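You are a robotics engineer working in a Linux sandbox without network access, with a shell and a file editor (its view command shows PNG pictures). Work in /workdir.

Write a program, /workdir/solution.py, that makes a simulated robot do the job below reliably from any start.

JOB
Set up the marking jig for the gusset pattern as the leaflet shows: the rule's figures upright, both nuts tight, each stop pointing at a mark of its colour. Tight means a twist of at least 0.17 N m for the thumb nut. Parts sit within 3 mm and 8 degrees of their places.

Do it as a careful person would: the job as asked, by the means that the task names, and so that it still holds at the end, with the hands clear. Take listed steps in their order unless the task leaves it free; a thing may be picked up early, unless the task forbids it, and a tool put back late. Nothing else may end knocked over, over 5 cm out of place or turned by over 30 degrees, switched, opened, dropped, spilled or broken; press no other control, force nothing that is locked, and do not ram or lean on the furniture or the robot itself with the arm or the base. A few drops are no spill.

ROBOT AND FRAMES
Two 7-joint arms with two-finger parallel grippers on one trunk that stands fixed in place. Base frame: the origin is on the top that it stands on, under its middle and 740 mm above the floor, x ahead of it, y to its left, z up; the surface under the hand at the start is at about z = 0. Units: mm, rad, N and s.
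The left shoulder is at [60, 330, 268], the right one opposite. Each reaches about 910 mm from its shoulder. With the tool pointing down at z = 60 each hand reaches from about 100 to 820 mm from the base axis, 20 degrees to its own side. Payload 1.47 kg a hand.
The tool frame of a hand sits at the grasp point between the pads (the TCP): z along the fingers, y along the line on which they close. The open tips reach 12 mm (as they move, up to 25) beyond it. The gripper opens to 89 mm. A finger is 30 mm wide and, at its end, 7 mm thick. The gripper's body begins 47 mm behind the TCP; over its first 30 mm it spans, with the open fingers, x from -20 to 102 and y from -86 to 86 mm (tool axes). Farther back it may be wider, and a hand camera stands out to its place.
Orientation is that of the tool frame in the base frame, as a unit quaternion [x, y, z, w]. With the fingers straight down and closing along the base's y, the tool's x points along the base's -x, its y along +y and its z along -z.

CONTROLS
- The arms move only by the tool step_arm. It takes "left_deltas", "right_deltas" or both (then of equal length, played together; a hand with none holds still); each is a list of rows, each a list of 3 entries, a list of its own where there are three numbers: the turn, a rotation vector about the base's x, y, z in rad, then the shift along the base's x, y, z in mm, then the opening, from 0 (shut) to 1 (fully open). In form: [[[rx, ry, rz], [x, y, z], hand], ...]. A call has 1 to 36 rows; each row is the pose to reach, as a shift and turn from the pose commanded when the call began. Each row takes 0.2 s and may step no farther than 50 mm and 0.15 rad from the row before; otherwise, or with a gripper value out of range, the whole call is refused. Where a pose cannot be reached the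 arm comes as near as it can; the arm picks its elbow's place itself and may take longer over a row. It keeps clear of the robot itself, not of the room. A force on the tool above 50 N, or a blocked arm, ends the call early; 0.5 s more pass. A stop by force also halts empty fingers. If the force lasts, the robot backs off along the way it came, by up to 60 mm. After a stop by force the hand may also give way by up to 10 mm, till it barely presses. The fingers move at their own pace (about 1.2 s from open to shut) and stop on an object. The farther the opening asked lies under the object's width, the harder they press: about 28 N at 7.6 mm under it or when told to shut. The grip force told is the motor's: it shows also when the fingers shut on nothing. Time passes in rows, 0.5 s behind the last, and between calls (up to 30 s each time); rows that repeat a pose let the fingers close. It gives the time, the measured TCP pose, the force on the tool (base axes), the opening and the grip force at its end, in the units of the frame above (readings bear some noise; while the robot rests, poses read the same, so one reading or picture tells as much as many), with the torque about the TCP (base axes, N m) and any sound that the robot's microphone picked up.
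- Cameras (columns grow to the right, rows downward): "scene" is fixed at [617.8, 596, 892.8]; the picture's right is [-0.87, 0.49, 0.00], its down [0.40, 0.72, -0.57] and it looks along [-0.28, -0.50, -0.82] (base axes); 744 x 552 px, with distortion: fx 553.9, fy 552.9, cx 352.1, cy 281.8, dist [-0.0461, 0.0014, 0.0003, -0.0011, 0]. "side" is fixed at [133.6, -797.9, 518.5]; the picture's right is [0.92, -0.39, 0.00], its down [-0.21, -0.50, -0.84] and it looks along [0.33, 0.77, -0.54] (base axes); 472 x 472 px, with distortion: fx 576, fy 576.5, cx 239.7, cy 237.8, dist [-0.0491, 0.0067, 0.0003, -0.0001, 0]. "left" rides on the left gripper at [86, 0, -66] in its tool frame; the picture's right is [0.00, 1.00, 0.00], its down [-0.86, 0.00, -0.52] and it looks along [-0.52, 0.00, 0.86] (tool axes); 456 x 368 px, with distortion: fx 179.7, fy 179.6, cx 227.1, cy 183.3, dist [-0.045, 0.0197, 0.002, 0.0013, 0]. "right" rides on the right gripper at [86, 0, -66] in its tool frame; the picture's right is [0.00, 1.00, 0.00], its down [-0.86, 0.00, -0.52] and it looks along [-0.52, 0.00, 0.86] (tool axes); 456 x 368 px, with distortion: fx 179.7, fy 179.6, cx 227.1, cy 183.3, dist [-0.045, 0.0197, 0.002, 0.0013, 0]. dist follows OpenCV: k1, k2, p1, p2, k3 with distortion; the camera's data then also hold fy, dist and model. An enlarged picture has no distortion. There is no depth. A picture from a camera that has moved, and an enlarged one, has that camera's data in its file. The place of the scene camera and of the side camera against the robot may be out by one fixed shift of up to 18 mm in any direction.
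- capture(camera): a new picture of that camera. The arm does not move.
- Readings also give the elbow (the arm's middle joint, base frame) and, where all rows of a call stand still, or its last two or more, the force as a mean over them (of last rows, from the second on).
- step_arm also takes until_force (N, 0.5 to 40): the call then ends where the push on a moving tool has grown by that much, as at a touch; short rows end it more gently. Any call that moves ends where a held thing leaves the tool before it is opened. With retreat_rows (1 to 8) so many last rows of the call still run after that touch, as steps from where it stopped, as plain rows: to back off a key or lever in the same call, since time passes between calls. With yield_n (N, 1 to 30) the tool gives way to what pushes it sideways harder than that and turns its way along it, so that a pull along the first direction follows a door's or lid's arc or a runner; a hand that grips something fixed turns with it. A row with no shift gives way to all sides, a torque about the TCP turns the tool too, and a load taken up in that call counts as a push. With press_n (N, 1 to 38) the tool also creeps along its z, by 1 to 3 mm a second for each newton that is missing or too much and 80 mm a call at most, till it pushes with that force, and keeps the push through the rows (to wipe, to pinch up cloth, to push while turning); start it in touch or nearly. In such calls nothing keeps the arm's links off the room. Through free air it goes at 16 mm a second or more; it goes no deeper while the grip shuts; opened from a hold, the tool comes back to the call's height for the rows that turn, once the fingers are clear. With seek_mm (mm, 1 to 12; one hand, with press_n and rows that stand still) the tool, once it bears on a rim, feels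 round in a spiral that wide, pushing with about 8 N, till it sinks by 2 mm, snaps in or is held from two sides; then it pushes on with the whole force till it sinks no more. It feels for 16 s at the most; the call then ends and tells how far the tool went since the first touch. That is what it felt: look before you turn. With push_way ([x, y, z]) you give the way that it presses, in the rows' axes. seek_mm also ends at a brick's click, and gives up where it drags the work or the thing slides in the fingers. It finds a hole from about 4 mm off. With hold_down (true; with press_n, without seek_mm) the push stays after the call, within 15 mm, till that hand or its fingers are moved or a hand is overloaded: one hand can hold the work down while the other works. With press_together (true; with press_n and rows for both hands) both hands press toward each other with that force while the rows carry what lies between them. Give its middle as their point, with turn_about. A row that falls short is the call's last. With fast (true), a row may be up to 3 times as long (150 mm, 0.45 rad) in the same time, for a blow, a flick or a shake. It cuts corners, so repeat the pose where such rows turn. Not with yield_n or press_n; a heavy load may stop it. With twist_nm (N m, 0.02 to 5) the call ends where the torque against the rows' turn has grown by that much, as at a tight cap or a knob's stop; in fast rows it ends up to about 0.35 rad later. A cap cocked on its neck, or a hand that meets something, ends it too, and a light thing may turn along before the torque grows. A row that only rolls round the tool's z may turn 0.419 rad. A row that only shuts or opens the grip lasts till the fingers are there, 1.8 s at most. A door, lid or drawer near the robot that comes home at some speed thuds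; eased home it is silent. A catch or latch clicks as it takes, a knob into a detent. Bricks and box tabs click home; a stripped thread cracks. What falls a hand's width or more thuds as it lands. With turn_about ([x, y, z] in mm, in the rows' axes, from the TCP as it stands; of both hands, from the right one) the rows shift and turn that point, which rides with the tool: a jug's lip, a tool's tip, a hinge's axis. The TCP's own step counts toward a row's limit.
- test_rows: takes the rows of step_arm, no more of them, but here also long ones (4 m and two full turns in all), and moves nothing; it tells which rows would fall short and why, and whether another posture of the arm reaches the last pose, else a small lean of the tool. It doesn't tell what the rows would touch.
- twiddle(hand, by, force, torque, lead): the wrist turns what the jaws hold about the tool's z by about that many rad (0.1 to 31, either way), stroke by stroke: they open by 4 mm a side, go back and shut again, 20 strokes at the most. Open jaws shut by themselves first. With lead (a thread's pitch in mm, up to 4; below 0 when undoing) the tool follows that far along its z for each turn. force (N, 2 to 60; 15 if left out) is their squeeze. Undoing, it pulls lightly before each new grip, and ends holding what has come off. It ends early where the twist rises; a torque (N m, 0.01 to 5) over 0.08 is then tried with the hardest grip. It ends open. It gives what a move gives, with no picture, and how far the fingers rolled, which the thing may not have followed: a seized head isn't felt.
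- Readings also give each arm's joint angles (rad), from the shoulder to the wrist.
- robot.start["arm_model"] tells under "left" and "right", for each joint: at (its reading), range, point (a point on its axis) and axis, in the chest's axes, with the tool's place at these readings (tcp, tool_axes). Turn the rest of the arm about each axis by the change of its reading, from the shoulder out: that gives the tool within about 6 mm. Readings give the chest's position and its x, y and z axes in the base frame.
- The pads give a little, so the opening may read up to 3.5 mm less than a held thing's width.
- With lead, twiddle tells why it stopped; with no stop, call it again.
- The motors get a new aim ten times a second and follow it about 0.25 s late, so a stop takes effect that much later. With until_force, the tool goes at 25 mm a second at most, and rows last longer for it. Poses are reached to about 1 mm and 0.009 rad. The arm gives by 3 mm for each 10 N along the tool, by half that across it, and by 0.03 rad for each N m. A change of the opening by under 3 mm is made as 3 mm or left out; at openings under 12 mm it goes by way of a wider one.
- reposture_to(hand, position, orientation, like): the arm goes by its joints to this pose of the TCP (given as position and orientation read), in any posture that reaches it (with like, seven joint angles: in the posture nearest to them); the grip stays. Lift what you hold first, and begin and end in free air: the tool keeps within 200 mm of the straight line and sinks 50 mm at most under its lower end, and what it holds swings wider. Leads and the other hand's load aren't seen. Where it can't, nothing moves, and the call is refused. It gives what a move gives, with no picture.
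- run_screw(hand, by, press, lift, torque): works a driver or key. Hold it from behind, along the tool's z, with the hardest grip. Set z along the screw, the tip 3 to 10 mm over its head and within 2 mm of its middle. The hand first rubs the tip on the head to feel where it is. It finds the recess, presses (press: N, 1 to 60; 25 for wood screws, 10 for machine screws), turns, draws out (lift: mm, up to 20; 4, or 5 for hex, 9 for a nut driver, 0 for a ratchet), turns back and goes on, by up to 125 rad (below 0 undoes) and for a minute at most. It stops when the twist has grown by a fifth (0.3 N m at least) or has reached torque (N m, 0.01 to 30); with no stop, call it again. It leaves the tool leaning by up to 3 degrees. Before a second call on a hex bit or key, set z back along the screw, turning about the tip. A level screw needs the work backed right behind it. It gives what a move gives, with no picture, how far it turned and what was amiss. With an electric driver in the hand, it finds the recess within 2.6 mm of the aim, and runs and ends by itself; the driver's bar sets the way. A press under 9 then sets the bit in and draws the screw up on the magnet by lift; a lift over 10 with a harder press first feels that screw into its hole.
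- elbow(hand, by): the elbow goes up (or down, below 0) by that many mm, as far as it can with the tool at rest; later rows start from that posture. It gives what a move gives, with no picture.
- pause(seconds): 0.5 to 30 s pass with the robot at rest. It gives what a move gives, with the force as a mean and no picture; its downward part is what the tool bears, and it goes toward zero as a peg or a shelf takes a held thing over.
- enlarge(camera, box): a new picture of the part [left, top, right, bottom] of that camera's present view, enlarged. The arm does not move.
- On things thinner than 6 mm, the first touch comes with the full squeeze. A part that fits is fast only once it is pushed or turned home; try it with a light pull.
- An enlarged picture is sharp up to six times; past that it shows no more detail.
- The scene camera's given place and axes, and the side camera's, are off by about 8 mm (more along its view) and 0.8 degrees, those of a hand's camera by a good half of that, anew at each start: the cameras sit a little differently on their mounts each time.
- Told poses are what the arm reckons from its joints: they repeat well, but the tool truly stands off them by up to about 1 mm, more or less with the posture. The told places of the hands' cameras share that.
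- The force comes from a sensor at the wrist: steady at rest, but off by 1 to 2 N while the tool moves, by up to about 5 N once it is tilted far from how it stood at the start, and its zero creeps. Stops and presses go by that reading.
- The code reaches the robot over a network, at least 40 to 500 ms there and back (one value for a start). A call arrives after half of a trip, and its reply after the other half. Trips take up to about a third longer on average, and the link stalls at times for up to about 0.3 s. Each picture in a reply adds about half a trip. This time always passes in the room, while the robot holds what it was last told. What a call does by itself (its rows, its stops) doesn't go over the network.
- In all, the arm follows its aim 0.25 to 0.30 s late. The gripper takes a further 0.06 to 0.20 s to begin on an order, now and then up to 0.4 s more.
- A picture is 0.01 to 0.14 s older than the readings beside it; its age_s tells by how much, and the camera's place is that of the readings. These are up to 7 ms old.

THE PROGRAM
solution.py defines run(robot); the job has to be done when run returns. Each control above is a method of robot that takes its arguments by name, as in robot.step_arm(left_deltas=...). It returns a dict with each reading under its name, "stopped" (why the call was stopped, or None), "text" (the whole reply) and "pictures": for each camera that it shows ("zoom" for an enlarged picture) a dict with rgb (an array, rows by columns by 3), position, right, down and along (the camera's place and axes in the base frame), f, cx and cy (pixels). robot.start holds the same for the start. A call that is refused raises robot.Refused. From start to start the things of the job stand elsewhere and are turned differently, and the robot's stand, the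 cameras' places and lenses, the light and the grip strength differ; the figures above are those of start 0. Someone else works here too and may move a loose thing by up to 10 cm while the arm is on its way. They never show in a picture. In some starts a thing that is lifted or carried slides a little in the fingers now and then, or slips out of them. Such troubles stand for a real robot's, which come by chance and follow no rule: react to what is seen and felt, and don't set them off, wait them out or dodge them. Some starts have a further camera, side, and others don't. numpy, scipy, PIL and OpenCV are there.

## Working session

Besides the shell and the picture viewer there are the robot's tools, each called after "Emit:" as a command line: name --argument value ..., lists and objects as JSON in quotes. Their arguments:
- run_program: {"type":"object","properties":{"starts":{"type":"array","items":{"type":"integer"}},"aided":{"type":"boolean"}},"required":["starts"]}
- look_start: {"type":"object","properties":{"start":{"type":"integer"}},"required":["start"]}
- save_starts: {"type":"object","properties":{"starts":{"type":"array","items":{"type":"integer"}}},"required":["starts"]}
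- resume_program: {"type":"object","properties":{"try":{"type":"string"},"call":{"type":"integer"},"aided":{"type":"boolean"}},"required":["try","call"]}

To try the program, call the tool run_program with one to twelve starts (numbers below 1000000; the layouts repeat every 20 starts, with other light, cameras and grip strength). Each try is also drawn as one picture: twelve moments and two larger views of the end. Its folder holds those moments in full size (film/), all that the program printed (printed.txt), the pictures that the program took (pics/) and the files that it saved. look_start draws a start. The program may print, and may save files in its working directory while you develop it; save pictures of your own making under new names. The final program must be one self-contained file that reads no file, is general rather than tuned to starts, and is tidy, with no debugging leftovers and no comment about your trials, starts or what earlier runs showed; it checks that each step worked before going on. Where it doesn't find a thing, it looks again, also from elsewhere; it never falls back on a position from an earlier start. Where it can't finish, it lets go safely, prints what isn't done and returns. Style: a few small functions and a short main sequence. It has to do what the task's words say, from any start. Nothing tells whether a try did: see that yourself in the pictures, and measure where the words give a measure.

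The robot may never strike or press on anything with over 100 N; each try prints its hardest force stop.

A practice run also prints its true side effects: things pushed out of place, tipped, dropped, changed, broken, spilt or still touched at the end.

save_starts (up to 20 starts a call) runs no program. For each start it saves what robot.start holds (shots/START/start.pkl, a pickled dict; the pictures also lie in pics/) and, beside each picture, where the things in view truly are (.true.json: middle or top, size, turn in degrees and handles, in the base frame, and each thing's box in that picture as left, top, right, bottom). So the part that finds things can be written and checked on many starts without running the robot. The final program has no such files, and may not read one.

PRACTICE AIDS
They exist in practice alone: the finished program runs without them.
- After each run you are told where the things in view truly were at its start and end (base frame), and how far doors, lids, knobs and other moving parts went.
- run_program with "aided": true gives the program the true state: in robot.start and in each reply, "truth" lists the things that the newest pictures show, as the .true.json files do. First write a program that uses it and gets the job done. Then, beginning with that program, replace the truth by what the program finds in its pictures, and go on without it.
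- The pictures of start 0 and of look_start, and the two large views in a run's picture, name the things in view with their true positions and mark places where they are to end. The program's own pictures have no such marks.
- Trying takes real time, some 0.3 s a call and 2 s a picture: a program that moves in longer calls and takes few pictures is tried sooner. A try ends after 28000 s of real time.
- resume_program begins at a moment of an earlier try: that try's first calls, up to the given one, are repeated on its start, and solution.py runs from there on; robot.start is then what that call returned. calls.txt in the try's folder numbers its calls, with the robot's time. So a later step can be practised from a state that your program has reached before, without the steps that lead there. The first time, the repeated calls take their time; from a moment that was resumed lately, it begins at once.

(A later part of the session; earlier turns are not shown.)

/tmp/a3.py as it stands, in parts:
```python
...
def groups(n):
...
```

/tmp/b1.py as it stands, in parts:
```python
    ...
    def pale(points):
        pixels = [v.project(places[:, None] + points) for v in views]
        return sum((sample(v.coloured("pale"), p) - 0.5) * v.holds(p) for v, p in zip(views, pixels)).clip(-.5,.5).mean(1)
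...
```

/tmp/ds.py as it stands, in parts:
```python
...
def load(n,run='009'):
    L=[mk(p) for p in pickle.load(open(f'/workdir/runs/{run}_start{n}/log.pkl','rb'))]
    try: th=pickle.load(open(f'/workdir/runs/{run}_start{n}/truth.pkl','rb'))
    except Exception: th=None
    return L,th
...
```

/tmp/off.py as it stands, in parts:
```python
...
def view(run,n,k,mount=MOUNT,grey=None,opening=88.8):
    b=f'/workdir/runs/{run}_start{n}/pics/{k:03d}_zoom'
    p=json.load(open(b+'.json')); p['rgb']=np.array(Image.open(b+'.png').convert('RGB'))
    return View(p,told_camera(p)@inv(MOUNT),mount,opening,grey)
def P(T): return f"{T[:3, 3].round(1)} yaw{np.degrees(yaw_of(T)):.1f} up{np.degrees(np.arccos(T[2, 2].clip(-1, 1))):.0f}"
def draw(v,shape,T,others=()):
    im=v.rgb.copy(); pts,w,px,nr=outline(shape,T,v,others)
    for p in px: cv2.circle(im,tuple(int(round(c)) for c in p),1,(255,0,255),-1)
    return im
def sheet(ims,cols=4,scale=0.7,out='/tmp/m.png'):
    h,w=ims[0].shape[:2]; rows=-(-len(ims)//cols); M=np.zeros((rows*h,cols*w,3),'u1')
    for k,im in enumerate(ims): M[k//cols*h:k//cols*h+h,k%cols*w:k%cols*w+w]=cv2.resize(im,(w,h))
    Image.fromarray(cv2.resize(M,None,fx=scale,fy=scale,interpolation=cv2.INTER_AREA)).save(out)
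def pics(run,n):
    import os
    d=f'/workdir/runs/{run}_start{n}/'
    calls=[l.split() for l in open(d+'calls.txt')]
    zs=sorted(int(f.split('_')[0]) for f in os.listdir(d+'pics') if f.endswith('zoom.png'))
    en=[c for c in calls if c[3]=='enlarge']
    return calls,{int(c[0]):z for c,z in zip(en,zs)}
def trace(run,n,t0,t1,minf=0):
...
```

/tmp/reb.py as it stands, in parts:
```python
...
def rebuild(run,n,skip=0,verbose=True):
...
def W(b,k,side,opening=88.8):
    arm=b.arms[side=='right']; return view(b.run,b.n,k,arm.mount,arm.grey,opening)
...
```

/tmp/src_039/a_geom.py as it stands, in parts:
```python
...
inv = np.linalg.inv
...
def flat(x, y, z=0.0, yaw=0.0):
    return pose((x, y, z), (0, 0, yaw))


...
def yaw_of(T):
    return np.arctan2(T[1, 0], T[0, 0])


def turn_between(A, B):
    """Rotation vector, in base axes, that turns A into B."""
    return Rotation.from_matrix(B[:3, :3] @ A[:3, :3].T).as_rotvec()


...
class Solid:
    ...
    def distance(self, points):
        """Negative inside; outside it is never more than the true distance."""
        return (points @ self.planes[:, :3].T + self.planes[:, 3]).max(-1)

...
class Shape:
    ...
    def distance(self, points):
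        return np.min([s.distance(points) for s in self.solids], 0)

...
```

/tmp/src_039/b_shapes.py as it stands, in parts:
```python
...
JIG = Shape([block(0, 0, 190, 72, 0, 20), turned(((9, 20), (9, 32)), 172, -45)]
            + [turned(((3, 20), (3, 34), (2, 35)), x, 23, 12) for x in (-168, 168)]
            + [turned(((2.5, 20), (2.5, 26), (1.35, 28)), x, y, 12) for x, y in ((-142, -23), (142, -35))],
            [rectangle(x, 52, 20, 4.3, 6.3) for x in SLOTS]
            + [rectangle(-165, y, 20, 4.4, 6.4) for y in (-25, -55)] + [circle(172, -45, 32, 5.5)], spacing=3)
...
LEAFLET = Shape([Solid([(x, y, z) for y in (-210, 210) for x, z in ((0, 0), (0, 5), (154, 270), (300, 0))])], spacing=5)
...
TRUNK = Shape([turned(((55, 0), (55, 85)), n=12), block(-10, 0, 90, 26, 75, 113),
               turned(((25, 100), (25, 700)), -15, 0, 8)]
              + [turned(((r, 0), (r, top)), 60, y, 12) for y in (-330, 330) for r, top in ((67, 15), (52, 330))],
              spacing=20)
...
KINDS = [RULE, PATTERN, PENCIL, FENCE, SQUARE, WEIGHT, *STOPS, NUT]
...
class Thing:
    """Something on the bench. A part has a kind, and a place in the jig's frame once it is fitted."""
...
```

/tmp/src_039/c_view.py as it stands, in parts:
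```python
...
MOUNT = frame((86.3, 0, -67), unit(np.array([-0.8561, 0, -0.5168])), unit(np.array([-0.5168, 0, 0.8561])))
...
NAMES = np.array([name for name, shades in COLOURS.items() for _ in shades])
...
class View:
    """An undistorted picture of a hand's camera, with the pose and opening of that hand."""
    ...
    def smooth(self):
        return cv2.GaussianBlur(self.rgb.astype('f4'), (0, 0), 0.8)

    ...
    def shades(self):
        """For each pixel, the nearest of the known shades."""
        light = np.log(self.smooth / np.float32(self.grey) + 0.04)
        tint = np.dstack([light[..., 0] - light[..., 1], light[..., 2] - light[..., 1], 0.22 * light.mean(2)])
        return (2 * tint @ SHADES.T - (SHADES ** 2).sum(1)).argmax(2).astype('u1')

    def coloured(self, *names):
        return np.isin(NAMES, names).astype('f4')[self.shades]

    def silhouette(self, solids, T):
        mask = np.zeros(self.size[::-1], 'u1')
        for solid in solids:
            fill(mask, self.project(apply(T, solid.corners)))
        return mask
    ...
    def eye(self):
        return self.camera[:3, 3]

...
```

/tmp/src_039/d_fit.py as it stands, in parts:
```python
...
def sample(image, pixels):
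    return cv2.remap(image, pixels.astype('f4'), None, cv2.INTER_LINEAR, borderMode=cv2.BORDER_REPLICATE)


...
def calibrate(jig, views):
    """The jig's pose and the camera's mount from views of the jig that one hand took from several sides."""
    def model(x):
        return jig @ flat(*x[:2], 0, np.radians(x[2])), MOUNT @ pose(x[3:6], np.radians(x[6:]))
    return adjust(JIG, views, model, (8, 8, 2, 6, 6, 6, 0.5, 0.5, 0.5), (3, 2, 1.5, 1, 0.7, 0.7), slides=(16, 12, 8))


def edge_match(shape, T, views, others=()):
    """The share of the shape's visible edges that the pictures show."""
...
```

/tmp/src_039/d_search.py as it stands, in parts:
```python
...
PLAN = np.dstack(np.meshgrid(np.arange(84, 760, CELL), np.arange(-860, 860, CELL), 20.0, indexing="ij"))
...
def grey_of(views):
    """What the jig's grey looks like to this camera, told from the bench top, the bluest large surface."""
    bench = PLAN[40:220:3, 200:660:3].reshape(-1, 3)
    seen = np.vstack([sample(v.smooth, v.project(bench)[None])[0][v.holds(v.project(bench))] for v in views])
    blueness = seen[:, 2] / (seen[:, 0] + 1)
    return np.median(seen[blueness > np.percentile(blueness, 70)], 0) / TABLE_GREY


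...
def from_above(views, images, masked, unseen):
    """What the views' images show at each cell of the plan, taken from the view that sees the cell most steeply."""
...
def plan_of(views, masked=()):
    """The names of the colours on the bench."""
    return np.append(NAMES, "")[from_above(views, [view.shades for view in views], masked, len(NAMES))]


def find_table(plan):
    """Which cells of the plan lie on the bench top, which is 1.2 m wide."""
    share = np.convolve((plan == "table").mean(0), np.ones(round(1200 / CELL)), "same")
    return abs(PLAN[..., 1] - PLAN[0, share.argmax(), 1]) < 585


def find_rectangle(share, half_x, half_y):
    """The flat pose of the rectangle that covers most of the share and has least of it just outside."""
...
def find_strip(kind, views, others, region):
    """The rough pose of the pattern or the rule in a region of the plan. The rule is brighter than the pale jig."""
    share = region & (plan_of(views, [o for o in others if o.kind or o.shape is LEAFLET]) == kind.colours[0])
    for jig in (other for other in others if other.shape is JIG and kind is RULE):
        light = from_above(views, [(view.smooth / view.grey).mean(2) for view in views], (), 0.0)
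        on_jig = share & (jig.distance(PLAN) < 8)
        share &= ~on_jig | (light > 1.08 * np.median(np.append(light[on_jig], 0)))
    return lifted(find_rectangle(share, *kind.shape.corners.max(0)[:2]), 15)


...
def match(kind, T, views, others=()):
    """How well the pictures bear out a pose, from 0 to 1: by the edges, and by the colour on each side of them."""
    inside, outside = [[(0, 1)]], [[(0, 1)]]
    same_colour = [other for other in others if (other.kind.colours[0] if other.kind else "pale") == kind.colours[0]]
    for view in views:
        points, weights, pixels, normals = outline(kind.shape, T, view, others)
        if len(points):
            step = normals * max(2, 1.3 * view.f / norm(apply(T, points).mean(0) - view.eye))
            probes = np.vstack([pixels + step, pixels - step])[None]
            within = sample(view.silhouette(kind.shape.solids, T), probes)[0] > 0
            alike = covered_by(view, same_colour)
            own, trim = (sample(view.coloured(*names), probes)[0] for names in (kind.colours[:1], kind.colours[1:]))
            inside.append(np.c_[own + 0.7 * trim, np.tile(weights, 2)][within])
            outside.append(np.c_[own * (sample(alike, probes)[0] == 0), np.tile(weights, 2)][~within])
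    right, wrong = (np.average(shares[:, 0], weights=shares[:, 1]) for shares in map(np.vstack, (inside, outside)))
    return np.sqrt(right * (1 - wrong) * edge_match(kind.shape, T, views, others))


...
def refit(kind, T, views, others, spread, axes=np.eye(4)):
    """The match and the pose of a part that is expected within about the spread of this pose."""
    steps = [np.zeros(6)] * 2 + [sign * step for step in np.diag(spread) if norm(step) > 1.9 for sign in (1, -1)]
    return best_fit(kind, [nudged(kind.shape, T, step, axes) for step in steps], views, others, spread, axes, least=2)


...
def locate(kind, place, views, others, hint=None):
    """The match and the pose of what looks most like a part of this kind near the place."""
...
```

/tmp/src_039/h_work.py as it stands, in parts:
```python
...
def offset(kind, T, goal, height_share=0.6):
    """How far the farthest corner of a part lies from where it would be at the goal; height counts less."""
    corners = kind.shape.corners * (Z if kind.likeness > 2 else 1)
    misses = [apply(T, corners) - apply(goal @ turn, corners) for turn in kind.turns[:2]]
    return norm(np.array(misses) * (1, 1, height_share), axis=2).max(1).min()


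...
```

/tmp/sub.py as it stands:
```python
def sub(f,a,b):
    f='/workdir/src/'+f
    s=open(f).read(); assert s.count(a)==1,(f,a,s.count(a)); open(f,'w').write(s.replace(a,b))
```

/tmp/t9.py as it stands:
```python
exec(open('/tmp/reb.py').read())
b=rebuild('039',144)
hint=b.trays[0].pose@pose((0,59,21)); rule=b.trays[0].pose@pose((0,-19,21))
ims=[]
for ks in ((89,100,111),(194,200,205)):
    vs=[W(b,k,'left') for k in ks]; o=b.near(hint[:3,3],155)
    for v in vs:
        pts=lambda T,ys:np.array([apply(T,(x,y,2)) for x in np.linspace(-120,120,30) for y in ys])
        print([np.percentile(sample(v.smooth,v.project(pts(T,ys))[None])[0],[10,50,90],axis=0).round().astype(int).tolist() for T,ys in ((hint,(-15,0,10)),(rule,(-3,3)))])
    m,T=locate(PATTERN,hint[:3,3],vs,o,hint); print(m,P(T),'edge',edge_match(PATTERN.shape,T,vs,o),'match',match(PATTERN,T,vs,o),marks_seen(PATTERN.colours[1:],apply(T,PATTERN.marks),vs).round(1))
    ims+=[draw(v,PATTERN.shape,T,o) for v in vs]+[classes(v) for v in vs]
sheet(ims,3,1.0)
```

```bash
cd /workdir; cat > /tmp/fix2.py <<'E'
exec(open('/tmp/sub.py').read())
sub('c_view.py','''    def coloured(self, *names):
        return np.isin(NAMES, names).astype('f4')[self.shades]
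''','''    def coloured(self, *names):
        return np.isin(NAMES, names).astype('f4')[self.shades]

    def burnt_out(self, colour):
        """Where the picture may have this colour but is too bright to show it: cream then looks pale."""
        return self.coloured("pale") * (self.smooth.max(2) > 250) if colour == "cream" else np.zeros(self.shades.shape)
''')
sub('d_search.py','''            inside.append(np.c_[own + 0.7 * trim, np.tile(weights, 2)][within])
''','''            burnt = sample(view.burnt_out(kind.colours[0]), probes)[0]
            inside.append(np.c_[own + burnt + 0.7 * trim, np.tile(weights, 2)][within])
''')
sub('d_search.py','''    share = region & (plan_of(views, [o for o in others if o.kind or o.shape is LEAFLET]) == kind.colours[0])
''','''    images = [view.coloured(kind.colours[0]) + view.burnt_out(kind.colours[0]) for view in views]
    share = region & (from_above(views, images, [o for o in others if o.kind or o.shape is LEAFLET], 0.0) > 0)
''')
E
python3 /tmp/fix2.py; cat > /tmp/t11.py <<'E'
exec(open('/tmp/off.py').read())
import pickle
KK={k.name:k for k in KINDS}
G=float(sys.argv[1]); names=sys.argv[2].split(',')
def V(run,n,m,M):
    b=f'/workdir/runs/{run}_start{n}/pics/{M[m["id"]]:03d}_zoom'
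    p=json.load(open(b+'.json')); g=G/m['grey'][1] if G else 1
    p['rgb']=(np.array(Image.open(b+'.png').convert('RGB'))*g).clip(0,255).astype('u1')
    return View(p,m['tool'],m['mount'],m['opening'],m['grey']*g)
for n in map(int,sys.argv[3:]):
    L=pickle.load(open(f'runs/032_start{n}/log.pkl','rb')); M=pics('032',n)[1]; line=''
    for e in L:
        if e[0] not in('locate','refit') or (names!=['all'] and e[2] not in names): continue
        others=[Thing(KK[k].shape,T,KK[k]) if k in KK else Thing(globals()[k],T) for k,T in e[5]]
        views=[V('032',n,m,M) for m in e[4]]; kind=KK[e[2]]; r=e[-1]
        if r[0]<0.55: continue
        if e[0]=='locate': m,T=locate(kind,e[3],views,others,e[6])
        else: m,T=refit(kind,e[3],views,others,e[6],*([] if e[7] is None else [e[7]]))
        d=offset(kind,T,r[1],0.6)
        if names!=['all'] or d>2 or m<0.64: line+=f" {e[0][0]}{e[1]}{'' if len(names)==1 and names!=['all'] else kind.name}:{r[0]:.2f}>{m:.2f}/{d:.1f}"
    print(n,line,flush=True)
E
export OMP_NUM_THREADS=1 OPENBLAS_NUM_THREADS=1; python3 /tmp/t9.py;  (timeout 500 python3 /tmp/t11.py 220 pattern 84 85 86 88 92 96 > /tmp/o1.txt 2>&1 &  timeout 500 python3 /tmp/t11.py 220 pattern 97 98 99 102 103 113 > /tmp/o2.txt 2>&1; wait); cat /tmp/o1.txt /tmp/o2.txt
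```

```text
jig [314.5  18.6   0. ] yaw-95.7 up0 leaflet [550.  104.1   0. ] yaw2.0 up0 trays ['[3.360e+02 3.732e+02 1.000e-01] yaw5.4 up0', '[ 3.495e+02 -3.256e+02  1.000e-01] yaw8.9 up0']
[[[254, 254, 221], [255, 255, 232], [255, 255, 246]], [[225, 234, 236], [248, 254, 254], [255, 255, 255]]]
[[[254, 254, 232], [255, 255, 237], [255, 255, 243]], [[207, 215, 220], [246, 252, 254], [255, 255, 255]]]
[[[254, 254, 235], [255, 255, 242], [255, 255, 248]], [[238, 241, 243], [254, 254, 254], [255, 255, 255]]]
0.7419115179965085 [330.7 433.   21.7] yaw5.4 up0 edge 0.6045986238729724 match 0.7419115179965085 [0.7 1.  0.  0.7 0.  0.  1.  0.  1.  0.  0.4]
[[[254, 254, 234], [255, 255, 248], [255, 255, 254]], [[237, 240, 241], [254, 255, 255], [255, 255, 255]]]
[[[254, 254, 251], [255, 255, 255], [255, 255, 255]], [[240, 242, 243], [255, 255, 255], [255, 255, 255]]]
[[[254, 254, 251], [255, 255, 255], [255, 255, 255]], [[217, 223, 228], [252, 254, 254], [255, 255, 255]]]
0.6852594182290902 [330.8 433.   21.9] yaw5.4 up0 edge 0.5523136500560077 match 0.7028067081092929 [0.6 1.  0.  0.7 0.  0.  0.8 0.  1.  0.  0.3]
84  l79:0.84>0.75/2.4 r461:0.89>0.82/0.1 r463:0.87>0.83/0.1 r470:0.85>0.85/0.1 r472:0.85>0.84/0.0 r474:0.82>0.82/0.1 l491:0.82>0.69/0.3
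85  l84:0.85>0.80/1.3 r382:0.93>0.81/2.5 r384:0.93>0.83/0.3 r390:0.84>0.87/1.2 r392:0.84>0.88/1.2 r394:0.86>0.88/1.2 r396:0.83>0.82/0.0 l414:0.90>0.81/1.6
86  l79:0.87>0.81/2.9 r378:0.93>0.82/0.1 r380:0.92>0.84/0.2 r386:0.88>0.81/0.1 r388:0.89>0.83/0.0 r390:0.88>0.83/0.1 r392:0.88>0.84/0.1 l410:0.88>0.78/1.2
88  l83:0.80>0.71/1.9 r454:0.91>0.76/0.4 r456:0.89>0.82/0.8 l477:0.81>0.58/2.5 r482:0.90>0.80/0.5 r484:0.90>0.82/0.4 r492:0.89>0.78/0.2 r494:0.91>0.80/0.2 r496:0.87>0.82/0.5 l513:0.85>0.77/1.9
92  l83:0.87>0.83/0.4 r409:0.92>0.86/0.1 r411:0.91>0.86/0.1 r417:0.80>0.74/0.1 r419:0.82>0.79/0.0 l436:0.87>0.84/0.4
96  l80:0.80>0.68/0.7 r374:0.88>0.76/2.5 r376:0.88>0.79/2.0 r382:0.84>0.84/0.0 r384:0.85>0.85/0.1 r386:0.83>0.83/0.0 l403:0.75>0.63/0.7
Traceback (most recent call last):
  File "/tmp/t11.py", line 15, in <module>
    views=[V('032',n,m,M) for m in e[4]]; kind=KK[e[2]]; r=e[-1]
           ~^^^^^^^^^^^^^
  File "/tmp/t11.py", line 6, in V
    b=f'/workdir/runs/{run}_start{n}/pics/{M[m["id"]]:03d}_zoom'
                                           ~^^^^^^^^^
KeyError: 431
```

```bash
cd /workdir; export OMP_NUM_THREADS=1 OPENBLAS_NUM_THREADS=1; (timeout 560 python3 /tmp/t11.py 220 all 84 85 86 88 > /tmp/o1.txt 2>&1 &  timeout 560 python3 /tmp/t11.py 220 all 98 99 102 103 > /tmp/o2.txt 2>&1; wait); cat /tmp/o1.txt /tmp/o2.txt
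```

```text
84  l79pattern:0.84>0.75/2.4 l79yellow stop:0.58>0.54/4.8 l434fence:0.72>0.66/27.6 r637red stop:0.83>0.62/0.8 r639red stop:0.85>0.69/2.5
85  l84yellow stop:0.61>0.53/33.1 l84yellow stop:0.56>0.52/42.9 r382pattern:0.93>0.81/2.5
86  l79pattern:0.87>0.81/2.9 l79yellow stop:0.59>0.52/28.9 r698pencil:0.74>0.74/2.6
88  r139rule:0.88>0.71/2.1 l477pattern:0.81>0.58/2.5 r630red stop:0.59>0.60/0.0 r630red stop:0.61>0.60/6.2 r846pencil:0.83>0.83/2.5
98  l79pattern:0.80>0.78/2.1 l396pattern:0.78>0.77/2.4
99  l80yellow stop:0.56>0.57/0.1 r713pencil:0.79>0.78/2.5
Traceback (most recent call last):
  File "/tmp/t11.py", line 15, in <module>
    views=[V('032',n,m,M) for m in e[4]]; kind=KK[e[2]]; r=e[-1]
           ~^^^^^^^^^^^^^
  File "/tmp/t11.py", line 6, in V
    b=f'/workdir/runs/{run}_start{n}/pics/{M[m["id"]]:03d}_zoom'
                                           ~^^^^^^^^^
KeyError: 397
```

```bash
cd /workdir; cat > /tmp/t12.py <<'E'
exec(open('/tmp/off.py').read())
# find carries that were stopped: test_rows, step_arm, pause, then step_arm (put_back)
import re
for n in (148,152,153):
    calls,M=pics('039',n)
    s=''.join({'twiddle':'W','enlarge':'Z'}.get(c[3],c[3][0]) for c in calls)
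    for m in re.finditer(r'Zs+p?s*p?s*t+spt*s',s):
        i=m.start()+1; j=[k for k in M if k>m.end()][0]
        print(n,i,calls[i][1],m.group(),M[i],P(view('039',n,M[i]).tool),M[j])
E
export OMP_NUM_THREADS=1 OPENBLAS_NUM_THREADS=1; python3 /tmp/t12.py
```

```text
148 666 1409.9 Zssstsps 722 [ 403.  -213.1   90.3] yaw12.8 up180 742
152 765 1620.8 Zssstsps 824 [ 410.5 -191.    94.4] yaw-153.0 up180 844
153 652 1493.7 Zssstsps 708 [ 302.2 -142.6   70.4] yaw-171.1 up140 727
```

```bash
cd /workdir; cat > /tmp/t12.py <<'E'
exec(open('/tmp/off.py').read())
ims=[]
for n,t in ((148,1409.9),(152,1620.8),(153,1493.7)):
    calls,M=pics('039',n)
    print(n,[(c[0],c[1],c[3][:5]) for c in calls if t-1<=float(c[1])<=t+35])
    ks=trace('039',n,t-8,t+75,700)
    for k in ks[:6]+[ks[0]]*(6-len(ks)):
        im=view('039',n,k).rgb.copy(); cv2.putText(im,f'{n}:{k}',(5,30),0,1,(255,255,0),2); ims.append(im)
sheet(ims,6,0.6)
E
export OMP_NUM_THREADS=1 OPENBLAS_NUM_THREADS=1; python3 /tmp/t12.py
```

```text
148 [('667', '1409.9', 'step_'), ('668', '1411.4', 'step_'), ('669', '1414.2', 'step_'), ('670', '1414.6', 'test_'), ('671', '1416.8', 'step_'), ('672', '1418.1', 'pause'), ('673', '1419.5', 'step_'), ('674', '1421.7', 'step_'), ('675', '1423.4', 'step_'), ('676', '1423.7', 'test_'), ('677', '1429.3', 'step_'), ('678', '1430.6', 'repos'), ('679', '1431.9', 'pause'), ('680', '1433.6', 'elbow'), ('681', '1434.9', 'pause'), ('682', '1435.2', 'test_'), ('683', '1439.0', 'step_'), ('684', '1440.3', 'pause'), ('685', '1440.6', 'enlar'), ('686', '1441.0', 'enlar'), ('687', '1441.5', 'test_')]
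sp | 666 1405.8 722 [ 403.  -213.1   90.3] yaw12.8 up180 f806
ssstspssstsrpeptsp | 686 1441.0 743 [ 406.7 -150.9  190.3] yaw-90.6 up180 f947
tsp | 691 1448.3 748 [ 421.7 -127.2  190.2] yaw29.3 up180 f948
tsp | 696 1455.6 753 [ 393.  -126.9  189.8] yaw149.4 up180 f944
tttsp | 702 1473.7 759 [ 344.7 -301.7  172.6] yaw83.2 up180 f1069
sp | 705 1479.5 762 [ 345.8 -302.6   94.3] yaw83.7 up180 f797
152 [('766', '1620.8', 'step_'), ('767', '1622.4', 'step_'), ('768', '1625.0', 'step_'), ('769', '1625.4', 'test_'), ('770', '1628.6', 'step_'), ('771', '1629.9', 'pause'), ('772', '1631.3', 'step_'), ('773', '1633.6', 'step_'), ('774', '1635.2', 'step_'), ('775', '1635.5', 'test_'), ('776', '1641.1', 'step_'), ('777', '1642.5', 'repos'), ('778', '1643.8', 'pause'), ('779', '1645.5', 'elbow'), ('780', '1646.8', 'pause'), ('781', '1647.1', 'test_'), ('782', '1651.1', 'step_'), ('783', '1652.3', 'pause'), ('784', '1652.6', 'enlar'), ('785', '1653.1', 'enlar'), ('786', '1653.5', 'test_')]
sp | 765 1616.8 824 [ 410.5 -191.    94.4] yaw-153.0 up180 f820
ssstspssstsrpeptsp | 785 1653.1 845 [ 416.4 -109.1  189.1] yaw-86.2 up180 f968
tsp | 790 1660.3 850 [430.5 -83.5 190.1] yaw33.4 up180 f974
tsp | 795 1667.6 855 [400.9 -85.7 190.1] yaw153.9 up180 f974
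153 [('653', '1493.7', 'step_'), ('654', '1495.5', 'step_'), ('655', '1498.2', 'step_'), ('656', '1498.7', 'test_'), ('657', '1500.7', 'step_'), ('658', '1502.0', 'pause'), ('659', '1503.6', 'step_'), ('660', '1506.0', 'step_'), ('661', '1507.8', 'step_'), ('662', '1508.2', 'test_'), ('663', '1516.8', 'step_'), ('664', '1518.7', 'repos'), ('665', '1520.1', 'pause'), ('666', '1521.9', 'elbow'), ('667', '1523.3', 'pause'), ('668', '1523.7', 'test_'), ('669', '1527.5', 'step_')]
sp | 652 1489.7 708 [ 302.2 -142.6   70.4] yaw-171.1 up140 f867
ssstspssstsrpeptsp | 672 1529.8 728 [ 346.7 -138.5  190.9] yaw-83.8 up180 f963
tsp | 677 1537.7 734 [ 359.  -113.3  190.5] yaw35.7 up180 f963
tsp | 682 1545.6 739 [ 330.2 -115.8  191.4] yaw156.2 up180 f964
```

View /tmp/m.png

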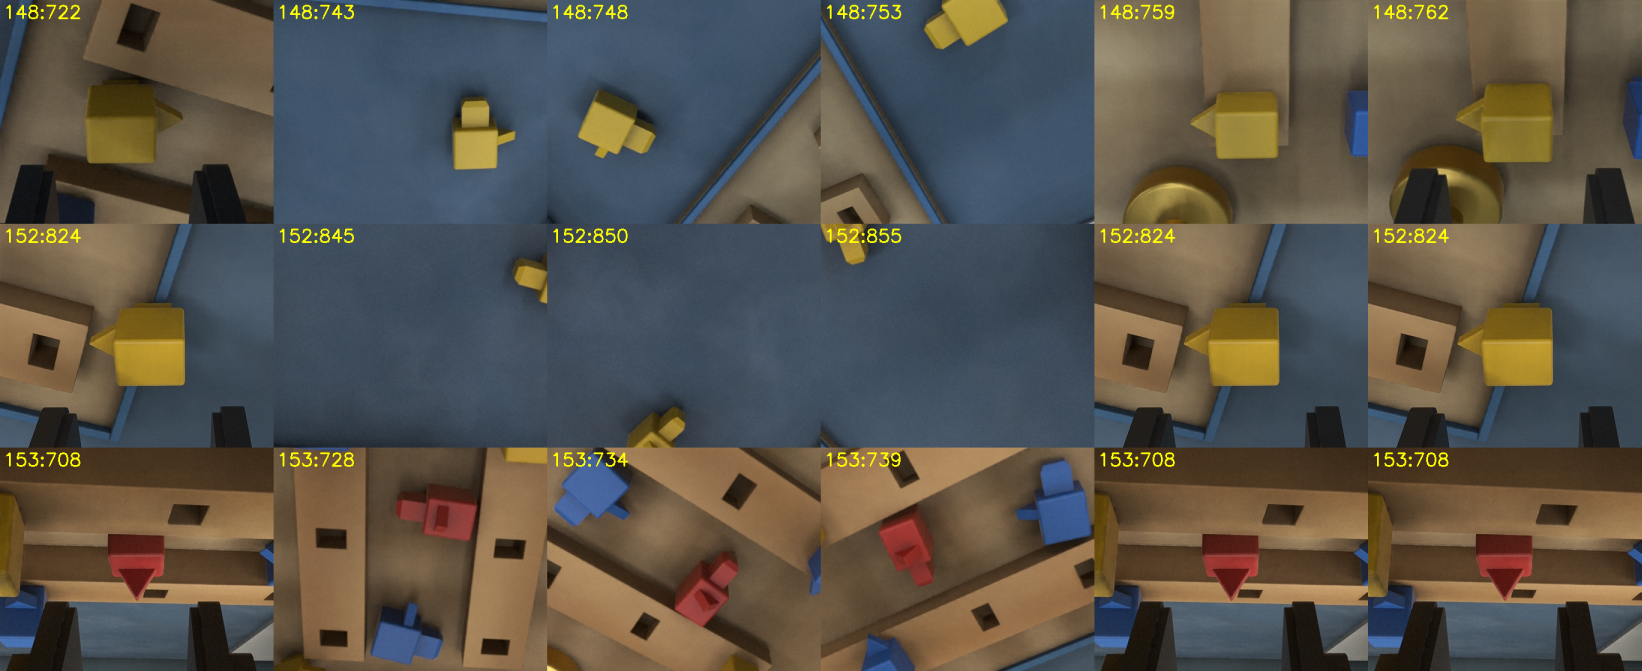

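```bash
cd /workdir; cat > /tmp/t13.py <<'E'
exec(open('/tmp/reb.py').read())
trace('039',150,0,200)
b=rebuild('039',150)
ks=list(pics('039',150)[1].values())[8:16]
ims=[]
for i,k in enumerate(ks):
    v=W(b,k,'right' if i<4 else 'left'); ims.append(draw(v,JIG,b.jig.pose)); print(k,edge_match(JIG,b.jig.pose,[v]))
sheet(ims,4,0.9)
E
export OMP_NUM_THREADS=1 OPENBLAS_NUM_THREADS=1; python3 /tmp/t13.py | cut -c1-150
```

```text
tsrptssp | 9 24.2 11 [328.6 330.8 378.9] yaw179.9 up180 f337
 | 10 24.7 12 [328.6 330.8 378.9] yaw179.9 up180 f337
 | 11 25.1 14 [328.6 330.8 378.9] yaw179.9 up180 f339
 | 12 25.6 15 [328.6 330.8 378.9] yaw179.9 up180 f340
tsrpeptsp | 22 46.5 28 [ 329.2 -330.7  379.3] yaw179.8 up180 f337
 | 23 47.0 29 [ 329.2 -330.7  379.3] yaw179.8 up180 f337
 | 24 47.4 30 [ 329.2 -330.7  379.3] yaw179.8 up180 f339
 | 25 47.9 31 [ 329.2 -330.7  379.3] yaw179.8 up180 f340
tsp | 29 55.9 37 [392.7  92.3 163.4] yaw-82.6 up180 f324
tsp | 33 62.5 42 [210.  177.2 226.5] yaw31.2 up180 f426
tsp | 37 68.2 47 [386.4 136.4 226.2] yaw97.4 up180 f426
tsp | 41 74.8 52 [171.3 152.8 162.9] yaw-148.9 up180 f324
tsp | 45 84.3 57 [ 419.9 -249.6  379.4] yaw0.3 up180 f337
 | 46 84.8 58 [ 419.9 -249.6  379.4] yaw0.3 up180 f337
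 | 47 85.3 59 [ 419.9 -249.6  379.4] yaw0.3 up180 f339
 | 48 85.8 60 [ 419.9 -249.6  379.4] yaw0.3 up180 f340
tsrpeptsp | 58 104.9 73 [419.6 251.1 378.6] yaw0.3 up180 f337
 | 59 105.3 74 [419.6 251.1 378.6] yaw0.3 up180 f337
 | 60 105.8 75 [419.6 251.1 378.7] yaw0.3 up180 f339
 | 61 106.2 76 [419.6 251.1 378.7] yaw0.3 up180 f340
tsp | 65 116.2 81 [362.2 113.  189.1] yaw-168.7 up180 f368
tsp | 69 122.0 86 [162. 125. 252.] yaw-99.7 up180 f469
tsp | 73 128.6 91 [430.3 126.9 253.3] yaw11.3 up180 f469
tsp | 77 134.7 95 [173.4 194.1 189. ] yaw80.3 up180 f368
tsrpeptsp | 87 152.8 108 [386.9  93.  189.7] yaw-81.2 up180 f365
tsp | 91 159.5 113 [212.4 193.6 253.7] yaw32.4 up180 f467
tsp | 95 165.3 117 [376.3 161.6 253.3] yaw98.9 up180 f467
tsp | 99 171.9 122 [153.3 156.2 190.7] yaw-147.4 up180 f365
tssp | 104 187.2 128 [ 361.4 -166.7  244.2] yaw-85.0 up180 f253
 | 105 187.7 129 [ 361.4 -166.7  244.2] yaw-85.0 up180 f742
 | 106 188.1 130 [ 361.4 -166.7  244.2] yaw-85.0 up180 f862
 | 107 188.6 131 [ 361.4 -166.7  244.2] yaw-85.0 up180 f876
 | 108 189.1 132 [ 361.4 -166.7  244.2] yaw-85.0 up180 f1025
 | 109 189.6 133 [ 361.4 -166.7  244.2] yaw-85.0 up180 f1058
 | 110 190.0 134 [ 361.4 -166.7  244.2] yaw-85.0 up180 f1069
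 | 111 190.5 135 [ 361.4 -166.7  244.2] yaw-85.0 up180 f1069
 | 112 190.9 136 [ 361.4 -166.7  244.2] yaw-85.0 up180 f921
 | 113 191.4 137 [ 361.4 -166.7  244.2] yaw-85.0 up180 f1071
 | 114 191.9 138 [ 361.4 -166.7  244.2] yaw-85.0 up180 f1032
tsp | 118 198.9 143 [394.2 -97.1 245.2] yaw34.7 up180 f253
 | 119 199.4 144 [394.2 -97.2 245.2] yaw34.7 up180 f832
 | 120 199.8 145 [394.2 -97.1 245.2] yaw34.7 up180 f1069
150 right [np.float64(0.53), np.float64(0.29)] [277.3 141.2   0. ] yaw166.5 up0 [-10.1   3.6   3.3] [ 1.55  1.75 -1.35] [125. 144. 160.]
150 left [np.float64(0.87), np.float64(0.42)] [273.3 137.3   0. ] yaw165.8 up0 [ 0.4 -1.8  7.7] [0.04 0.2  0.02] [128. 150. 165.]
jig [273.3 137.3   0. ] yaw165.8 up0 leaflet [510.  199.8   0. ] yaw-1.0 up0 trays ['[347.5 576.5  -0. ] yaw-0.1 up0', '[ 314.1 -135.     0. ] yaw0.8 
37 0.19468593456457628
42 0.1950817756449082
47 0.12955644811918443
52 0.2407594768013716
57 0.8679917439641862
58 0.8624313157745012
59 0.0
60 0.0
```

View /tmp/m.png

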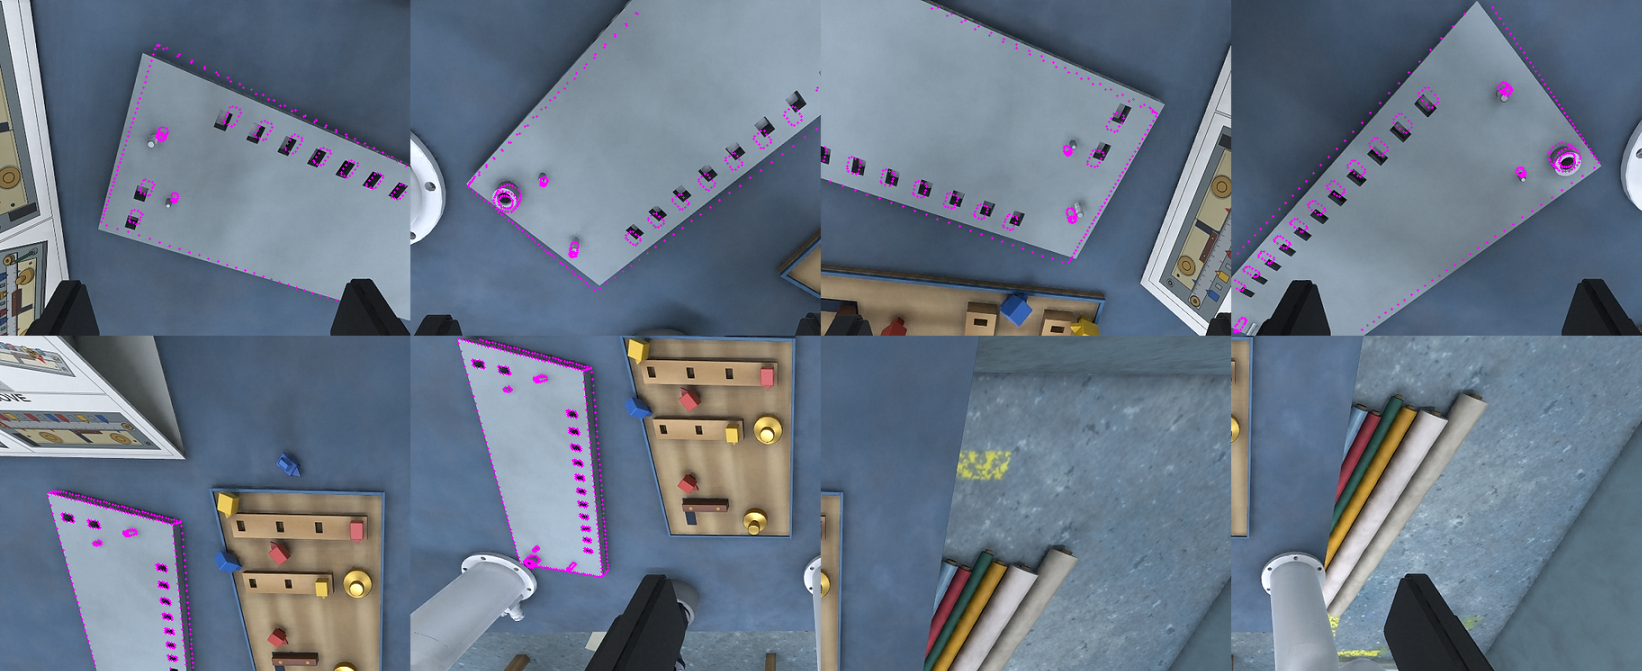

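```bash
cd /workdir; cat > /tmp/t14.py <<'E'
exec(open('/tmp/off.py').read())
import os,re,pickle
part=int(sys.argv[1]); seen=set(); jobs=[]
for d in sorted(glob.glob('/workdir/runs/0[23]*_start*')):
    run,n=re.match(r'.*/(\d+)_start(\d+)',d).groups(); n=int(n)
    if n in seen or run<'023' or not os.path.isdir(d+'/pics'): continue
    ks=sorted(int(f.split('_')[0]) for f in os.listdir(d+'/pics') if f.endswith('zoom.png'))[:16]
    if len(ks)<16 or view(run,n,ks[0]).tool[2,3]<370: continue
    seen.add(n); jobs.append((run,n,ks))
out=[]
for run,n,ks in jobs[part::2]:
    def V(ks,grey=None):
        vs=[view(run,n,k) for k in ks]; g=grey_of(vs) if grey is None else grey
        for v in vs: v.grey=g
        return vs
    A,B=V(ks[:4]),V(ks[4:8]); plan=plan_of(A+B); top=find_table(plan)&(TRUNK.distance(PLAN)>8)
    J=find_rectangle((plan=="pale")*top,190,72); line=f'{run} {n}'
    for ck,fk,far in ((ks[8:12],ks[4:8],B),(ks[12:16],ks[:4],A)):
        close=V(ck,far[0].grey)
        if close[0].tool[2,3]>370: continue
        res=[]; t=time.time()
        for turn in (0,np.pi):
            T,m=calibrate(J@flat(0,0,0,turn),close+far); res.append((edge_match(JIG,T,close),T,m))
        e,T,m=max(res,key=first); D=inv(MOUNT)@m
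        out.append((run,n,ck,fk,far[0].grey,J,e,T,m)); J=T
        line+=f" | {e:.2f} {min(r[0] for r in res):.2f} {D[:3,3].round()} {np.degrees(turn_between(np.eye(4),D)).round(1)} {time.time()-t:.0f}s"
    print(line,flush=True); pickle.dump(out,open(f'/tmp/cals{part}.pkl','wb'))
E
export OMP_NUM_THREADS=1 OPENBLAS_NUM_THREADS=1; (timeout 570 python3 /tmp/t14.py 0 > /tmp/o1.txt 2>&1 &  timeout 570 python3 /tmp/t14.py 1 > /tmp/o2.txt 2>&1; wait); python3 - <<'E'
import pickle,numpy as np
o=pickle.load(open('/tmp/cals0.pkl','rb'))+pickle.load(open('/tmp/cals1.pkl','rb'))
e=np.array([x[6] for x in o]); print(len(e),np.sort(e).round(2)[:25],np.median(e))
E
cat /tmp/o1.txt /tmp/o2.txt | grep -E '\| 0\.([0-6]|7[0-3])'; head -3 /tmp/o1.txt
```

```text
184 [0.53 0.73 0.73 0.74 0.75 0.75 0.76 0.76 0.76 0.77 0.77 0.77 0.77 0.77
 0.78 0.78 0.78 0.79 0.79 0.79 0.79 0.79 0.79 0.79 0.79] 0.8329834077673137
029 84 | 0.73 0.31 [ 1. -2.  3.] [-0.   0.2 -0.4] 1s | 0.82 0.33 [2. 3. 4.] [ 0.  -0.2  0. ] 1s
027 71 | 0.73 0.30 [ 1. -1.  1.] [0.6 0.  0.1] 1s | 0.78 0.32 [0. 1. 6.] [-0.5  0.2  0.5] 1s
039 150 | 0.53 0.29 [-10.   4.   3.] [ 1.5  1.8 -1.4] 0s
023 21 | 0.81 0.34 [ -1.   3. -11.] [-0.1 -0.1 -0.2] 1s | 0.80 0.34 [-3.  4.  5.] [-0.1  0.  -0. ] 1s
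023 25 | 0.83 0.17 [-2. -0. -2.] [-0.7  0.3  0.2] 1s | 0.89 0.18 [ 1.  1. 10.] [-0.3  0.5  0.2] 1s
023 28 | 0.80 0.34 [-1. -0. -1.] [0.1 0.4 0.1] 1s | 0.83 0.36 [-1.  6. -6.] [ 0.1 -0.1  0.1] 1s
```

```bash
cd /workdir; cat > /tmp/t15.py <<'E'
exec(open('/tmp/off.py').read())
import pickle
o=pickle.load(open('/tmp/cals0.pkl','rb'))+pickle.load(open('/tmp/cals1.pkl','rb'))
for run,n,ck,fk,grey,J,e,T,m in o:
    if e>0.6: continue
    close=[view(run,n,k,MOUNT,grey) for k in ck]; far=[view(run,n,k,MOUNT,grey) for k in fk]
    print('rough',P(J),'found',P(T))
    for name,J0 in [('again',T)]+[(s,J@flat(0,0,0,np.pi*(abs(yaw_of(inv(J)@T))>1))@flat(*s)) for s in ((6,0),(-6,0),(0,6),(0,-6))]:
        T2,m2=calibrate(J0,close+far); D=inv(MOUNT)@m2
        print(name,round(edge_match(JIG,T2,close),2),P(T2),D[:3,3].round(1),np.degrees(turn_between(np.eye(4),D)).round(1))
E
export OMP_NUM_THREADS=1 OPENBLAS_NUM_THREADS=1; python3 /tmp/t15.py
```

```text
rough [285. 129.   0.] yaw165.0 up0 found [277.3 141.2   0. ] yaw166.5 up0
again 0.9 [276.7 140.6   0. ] yaw165.8 up0 [-3.6 -3.8  5.1] [0.  0.3 0.2]
(6, 0) 0.9 [276.7 140.6   0. ] yaw165.8 up0 [-3.6 -3.8  5.1] [0.  0.2 0.2]
(-6, 0) 0.51 [277.3 141.2   0. ] yaw166.5 up0 [-10.1   3.5   3. ] [ 1.5  1.8 -1.4]
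(0, 6) 0.9 [276.7 140.6   0. ] yaw165.8 up0 [-3.6 -3.8  5.1] [0.  0.2 0.2]
(0, -6) 0.9 [276.7 140.6   0. ] yaw165.8 up0 [-3.6 -3.8  5.1] [0.  0.3 0.2]
```

```bash
cd /workdir; cat build.sh; grep -n "def set_camera" -A45 src/f_bench.py; grep -n "stopped on its way" -B14 -A4 src/*.py
```

```text
#!/bin/bash
# final build (no dev tail)
cd /workdir; python - <<'PY'
import glob
text = "".join(open(f).read() for f in sorted(glob.glob("src/[a-h]*.py")))
open("solution.py", "w").write(text.rstrip() + "\n")
PY
181:def set_camera(bench, arm, far_views, attempt):
182-    """Find how the camera sits on the hand, and with it the jig's exact pose. True if the pictures then agree."""
183-    close_views = []
184-    for x, distance, turn in ((-110, 230, -135), (110, 300, -45), (-110, 300, 45), (110, 230, 135)):
185-        point = apply(bench.jig.pose, (x, 0, 20))
186-        look_from(bench, arm, point, distance + 30 * attempt, turn)
187-        close_views.append(arm.zoom(point, 125))
188-    views, found = close_views + far_views, []
189-    for turn in (0, np.pi):
190-        T, mount = calibrate(bench.jig.pose @ flat(0, 0, 0, turn), views)
191-        found.append((edge_match(JIG, T, close_views), T, mount))
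192-    merit, bench.jig.pose, arm.mount = max(found, key=first)
193-    for view in views:
194-        view.mount = arm.mount
195-    return merit > 0.55
196-
197-
198-def follow_jig(bench, views):
199-    """Correct the jig's pose from views that should show it about where it was."""
200-    T = fit(JIG, bench.jig.pose, views, (5, 5, 0.7, 0.1, 0.1, 1.5), bench.parts, (8, 4))
201-    if edge_match(JIG, T, views, bench.parts) < 0.48:
202-        raise JigMoved("the jig is not where it was")
203-    bench.move_jig(T)
204-
205-
206-def find_board(shape, share, views, *known):
207-    """The pose of the jig or a tray: where the plan shows its colours, or a known pose if that fits better."""
208-    rough = find_rectangle(share, *shape.corners.max(0)[:2] - 4)
209-    poses = [fit(shape, T, views, (6, 6, 0.3, 0.1, 0.1, 2), slides=(10, 6))
210-             for T in (*known, rough, rough @ flat(0, 0, 0, np.pi))]
211-    return max(poses, key=lambda T: edge_match(shape, T, views))
212-
213-
214-def survey(bench, attempt):
215-    """Find the jig, the leaflet and the trays, and set both cameras; returns views of the whole bench."""
216-    tiles = overview(bench, attempt)
217-    views = sum(tiles.values(), [])
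218-    plan = plan_of(views)
219-    bench.top = find_table(plan) & (TRUNK.distance(PLAN) > 8)
220-    bench.set_leaflet(find_leaflet(views))
221-    bench.jig = Thing(JIG, find_rectangle((plan == "pale") * bench.top, 190, 72))
222-    if not all(set_camera(bench, arm, tiles[arm], attempt) for arm in reversed(tiles)):
223-        raise Trouble("the jig was not found")
224-    bench.set_leaflet(find_leaflet(views))
225-    wooden = np.isin(plan_of(views), TRAY_COLOURS) * bench.top
226-    leftward = PLAN[..., 1] > bench.jig.pose[1, 3]
src/f_bench.py-88-                return rows
src/f_bench.py-89-    return None
src/f_bench.py-90-
src/f_bench.py-91-
src/f_bench.py-92-def go(bench, arm, goal):
src/f_bench.py-93-    rows = way_to(bench, arm, goal)
src/f_bench.py-94-    if not rows:
src/f_bench.py-95-        arm.raise_elbow()
src/f_bench.py-96-        rows = way_to(bench, arm, goal)
src/f_bench.py-97-    if not rows:
src/f_bench.py-98-        raise Trouble(f"the {arm.side} hand has no free way")
src/f_bench.py-99-    arm.play(rows)
src/f_bench.py-100-    distance, angle = gap(arm.pose, goal)
src/f_bench.py-101-    if distance > NEAR or angle > 2:
src/f_bench.py:102:        raise Trouble(f"the {arm.side} hand was stopped on its way")
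src/f_bench.py-103-
src/f_bench.py-104-
src/f_bench.py-105-def go_to_any(bench, arm, goals):
src/f_bench.py-106-    """Bring the open hand to the first goal that it can get to, if need be by way of its home posture."""
```

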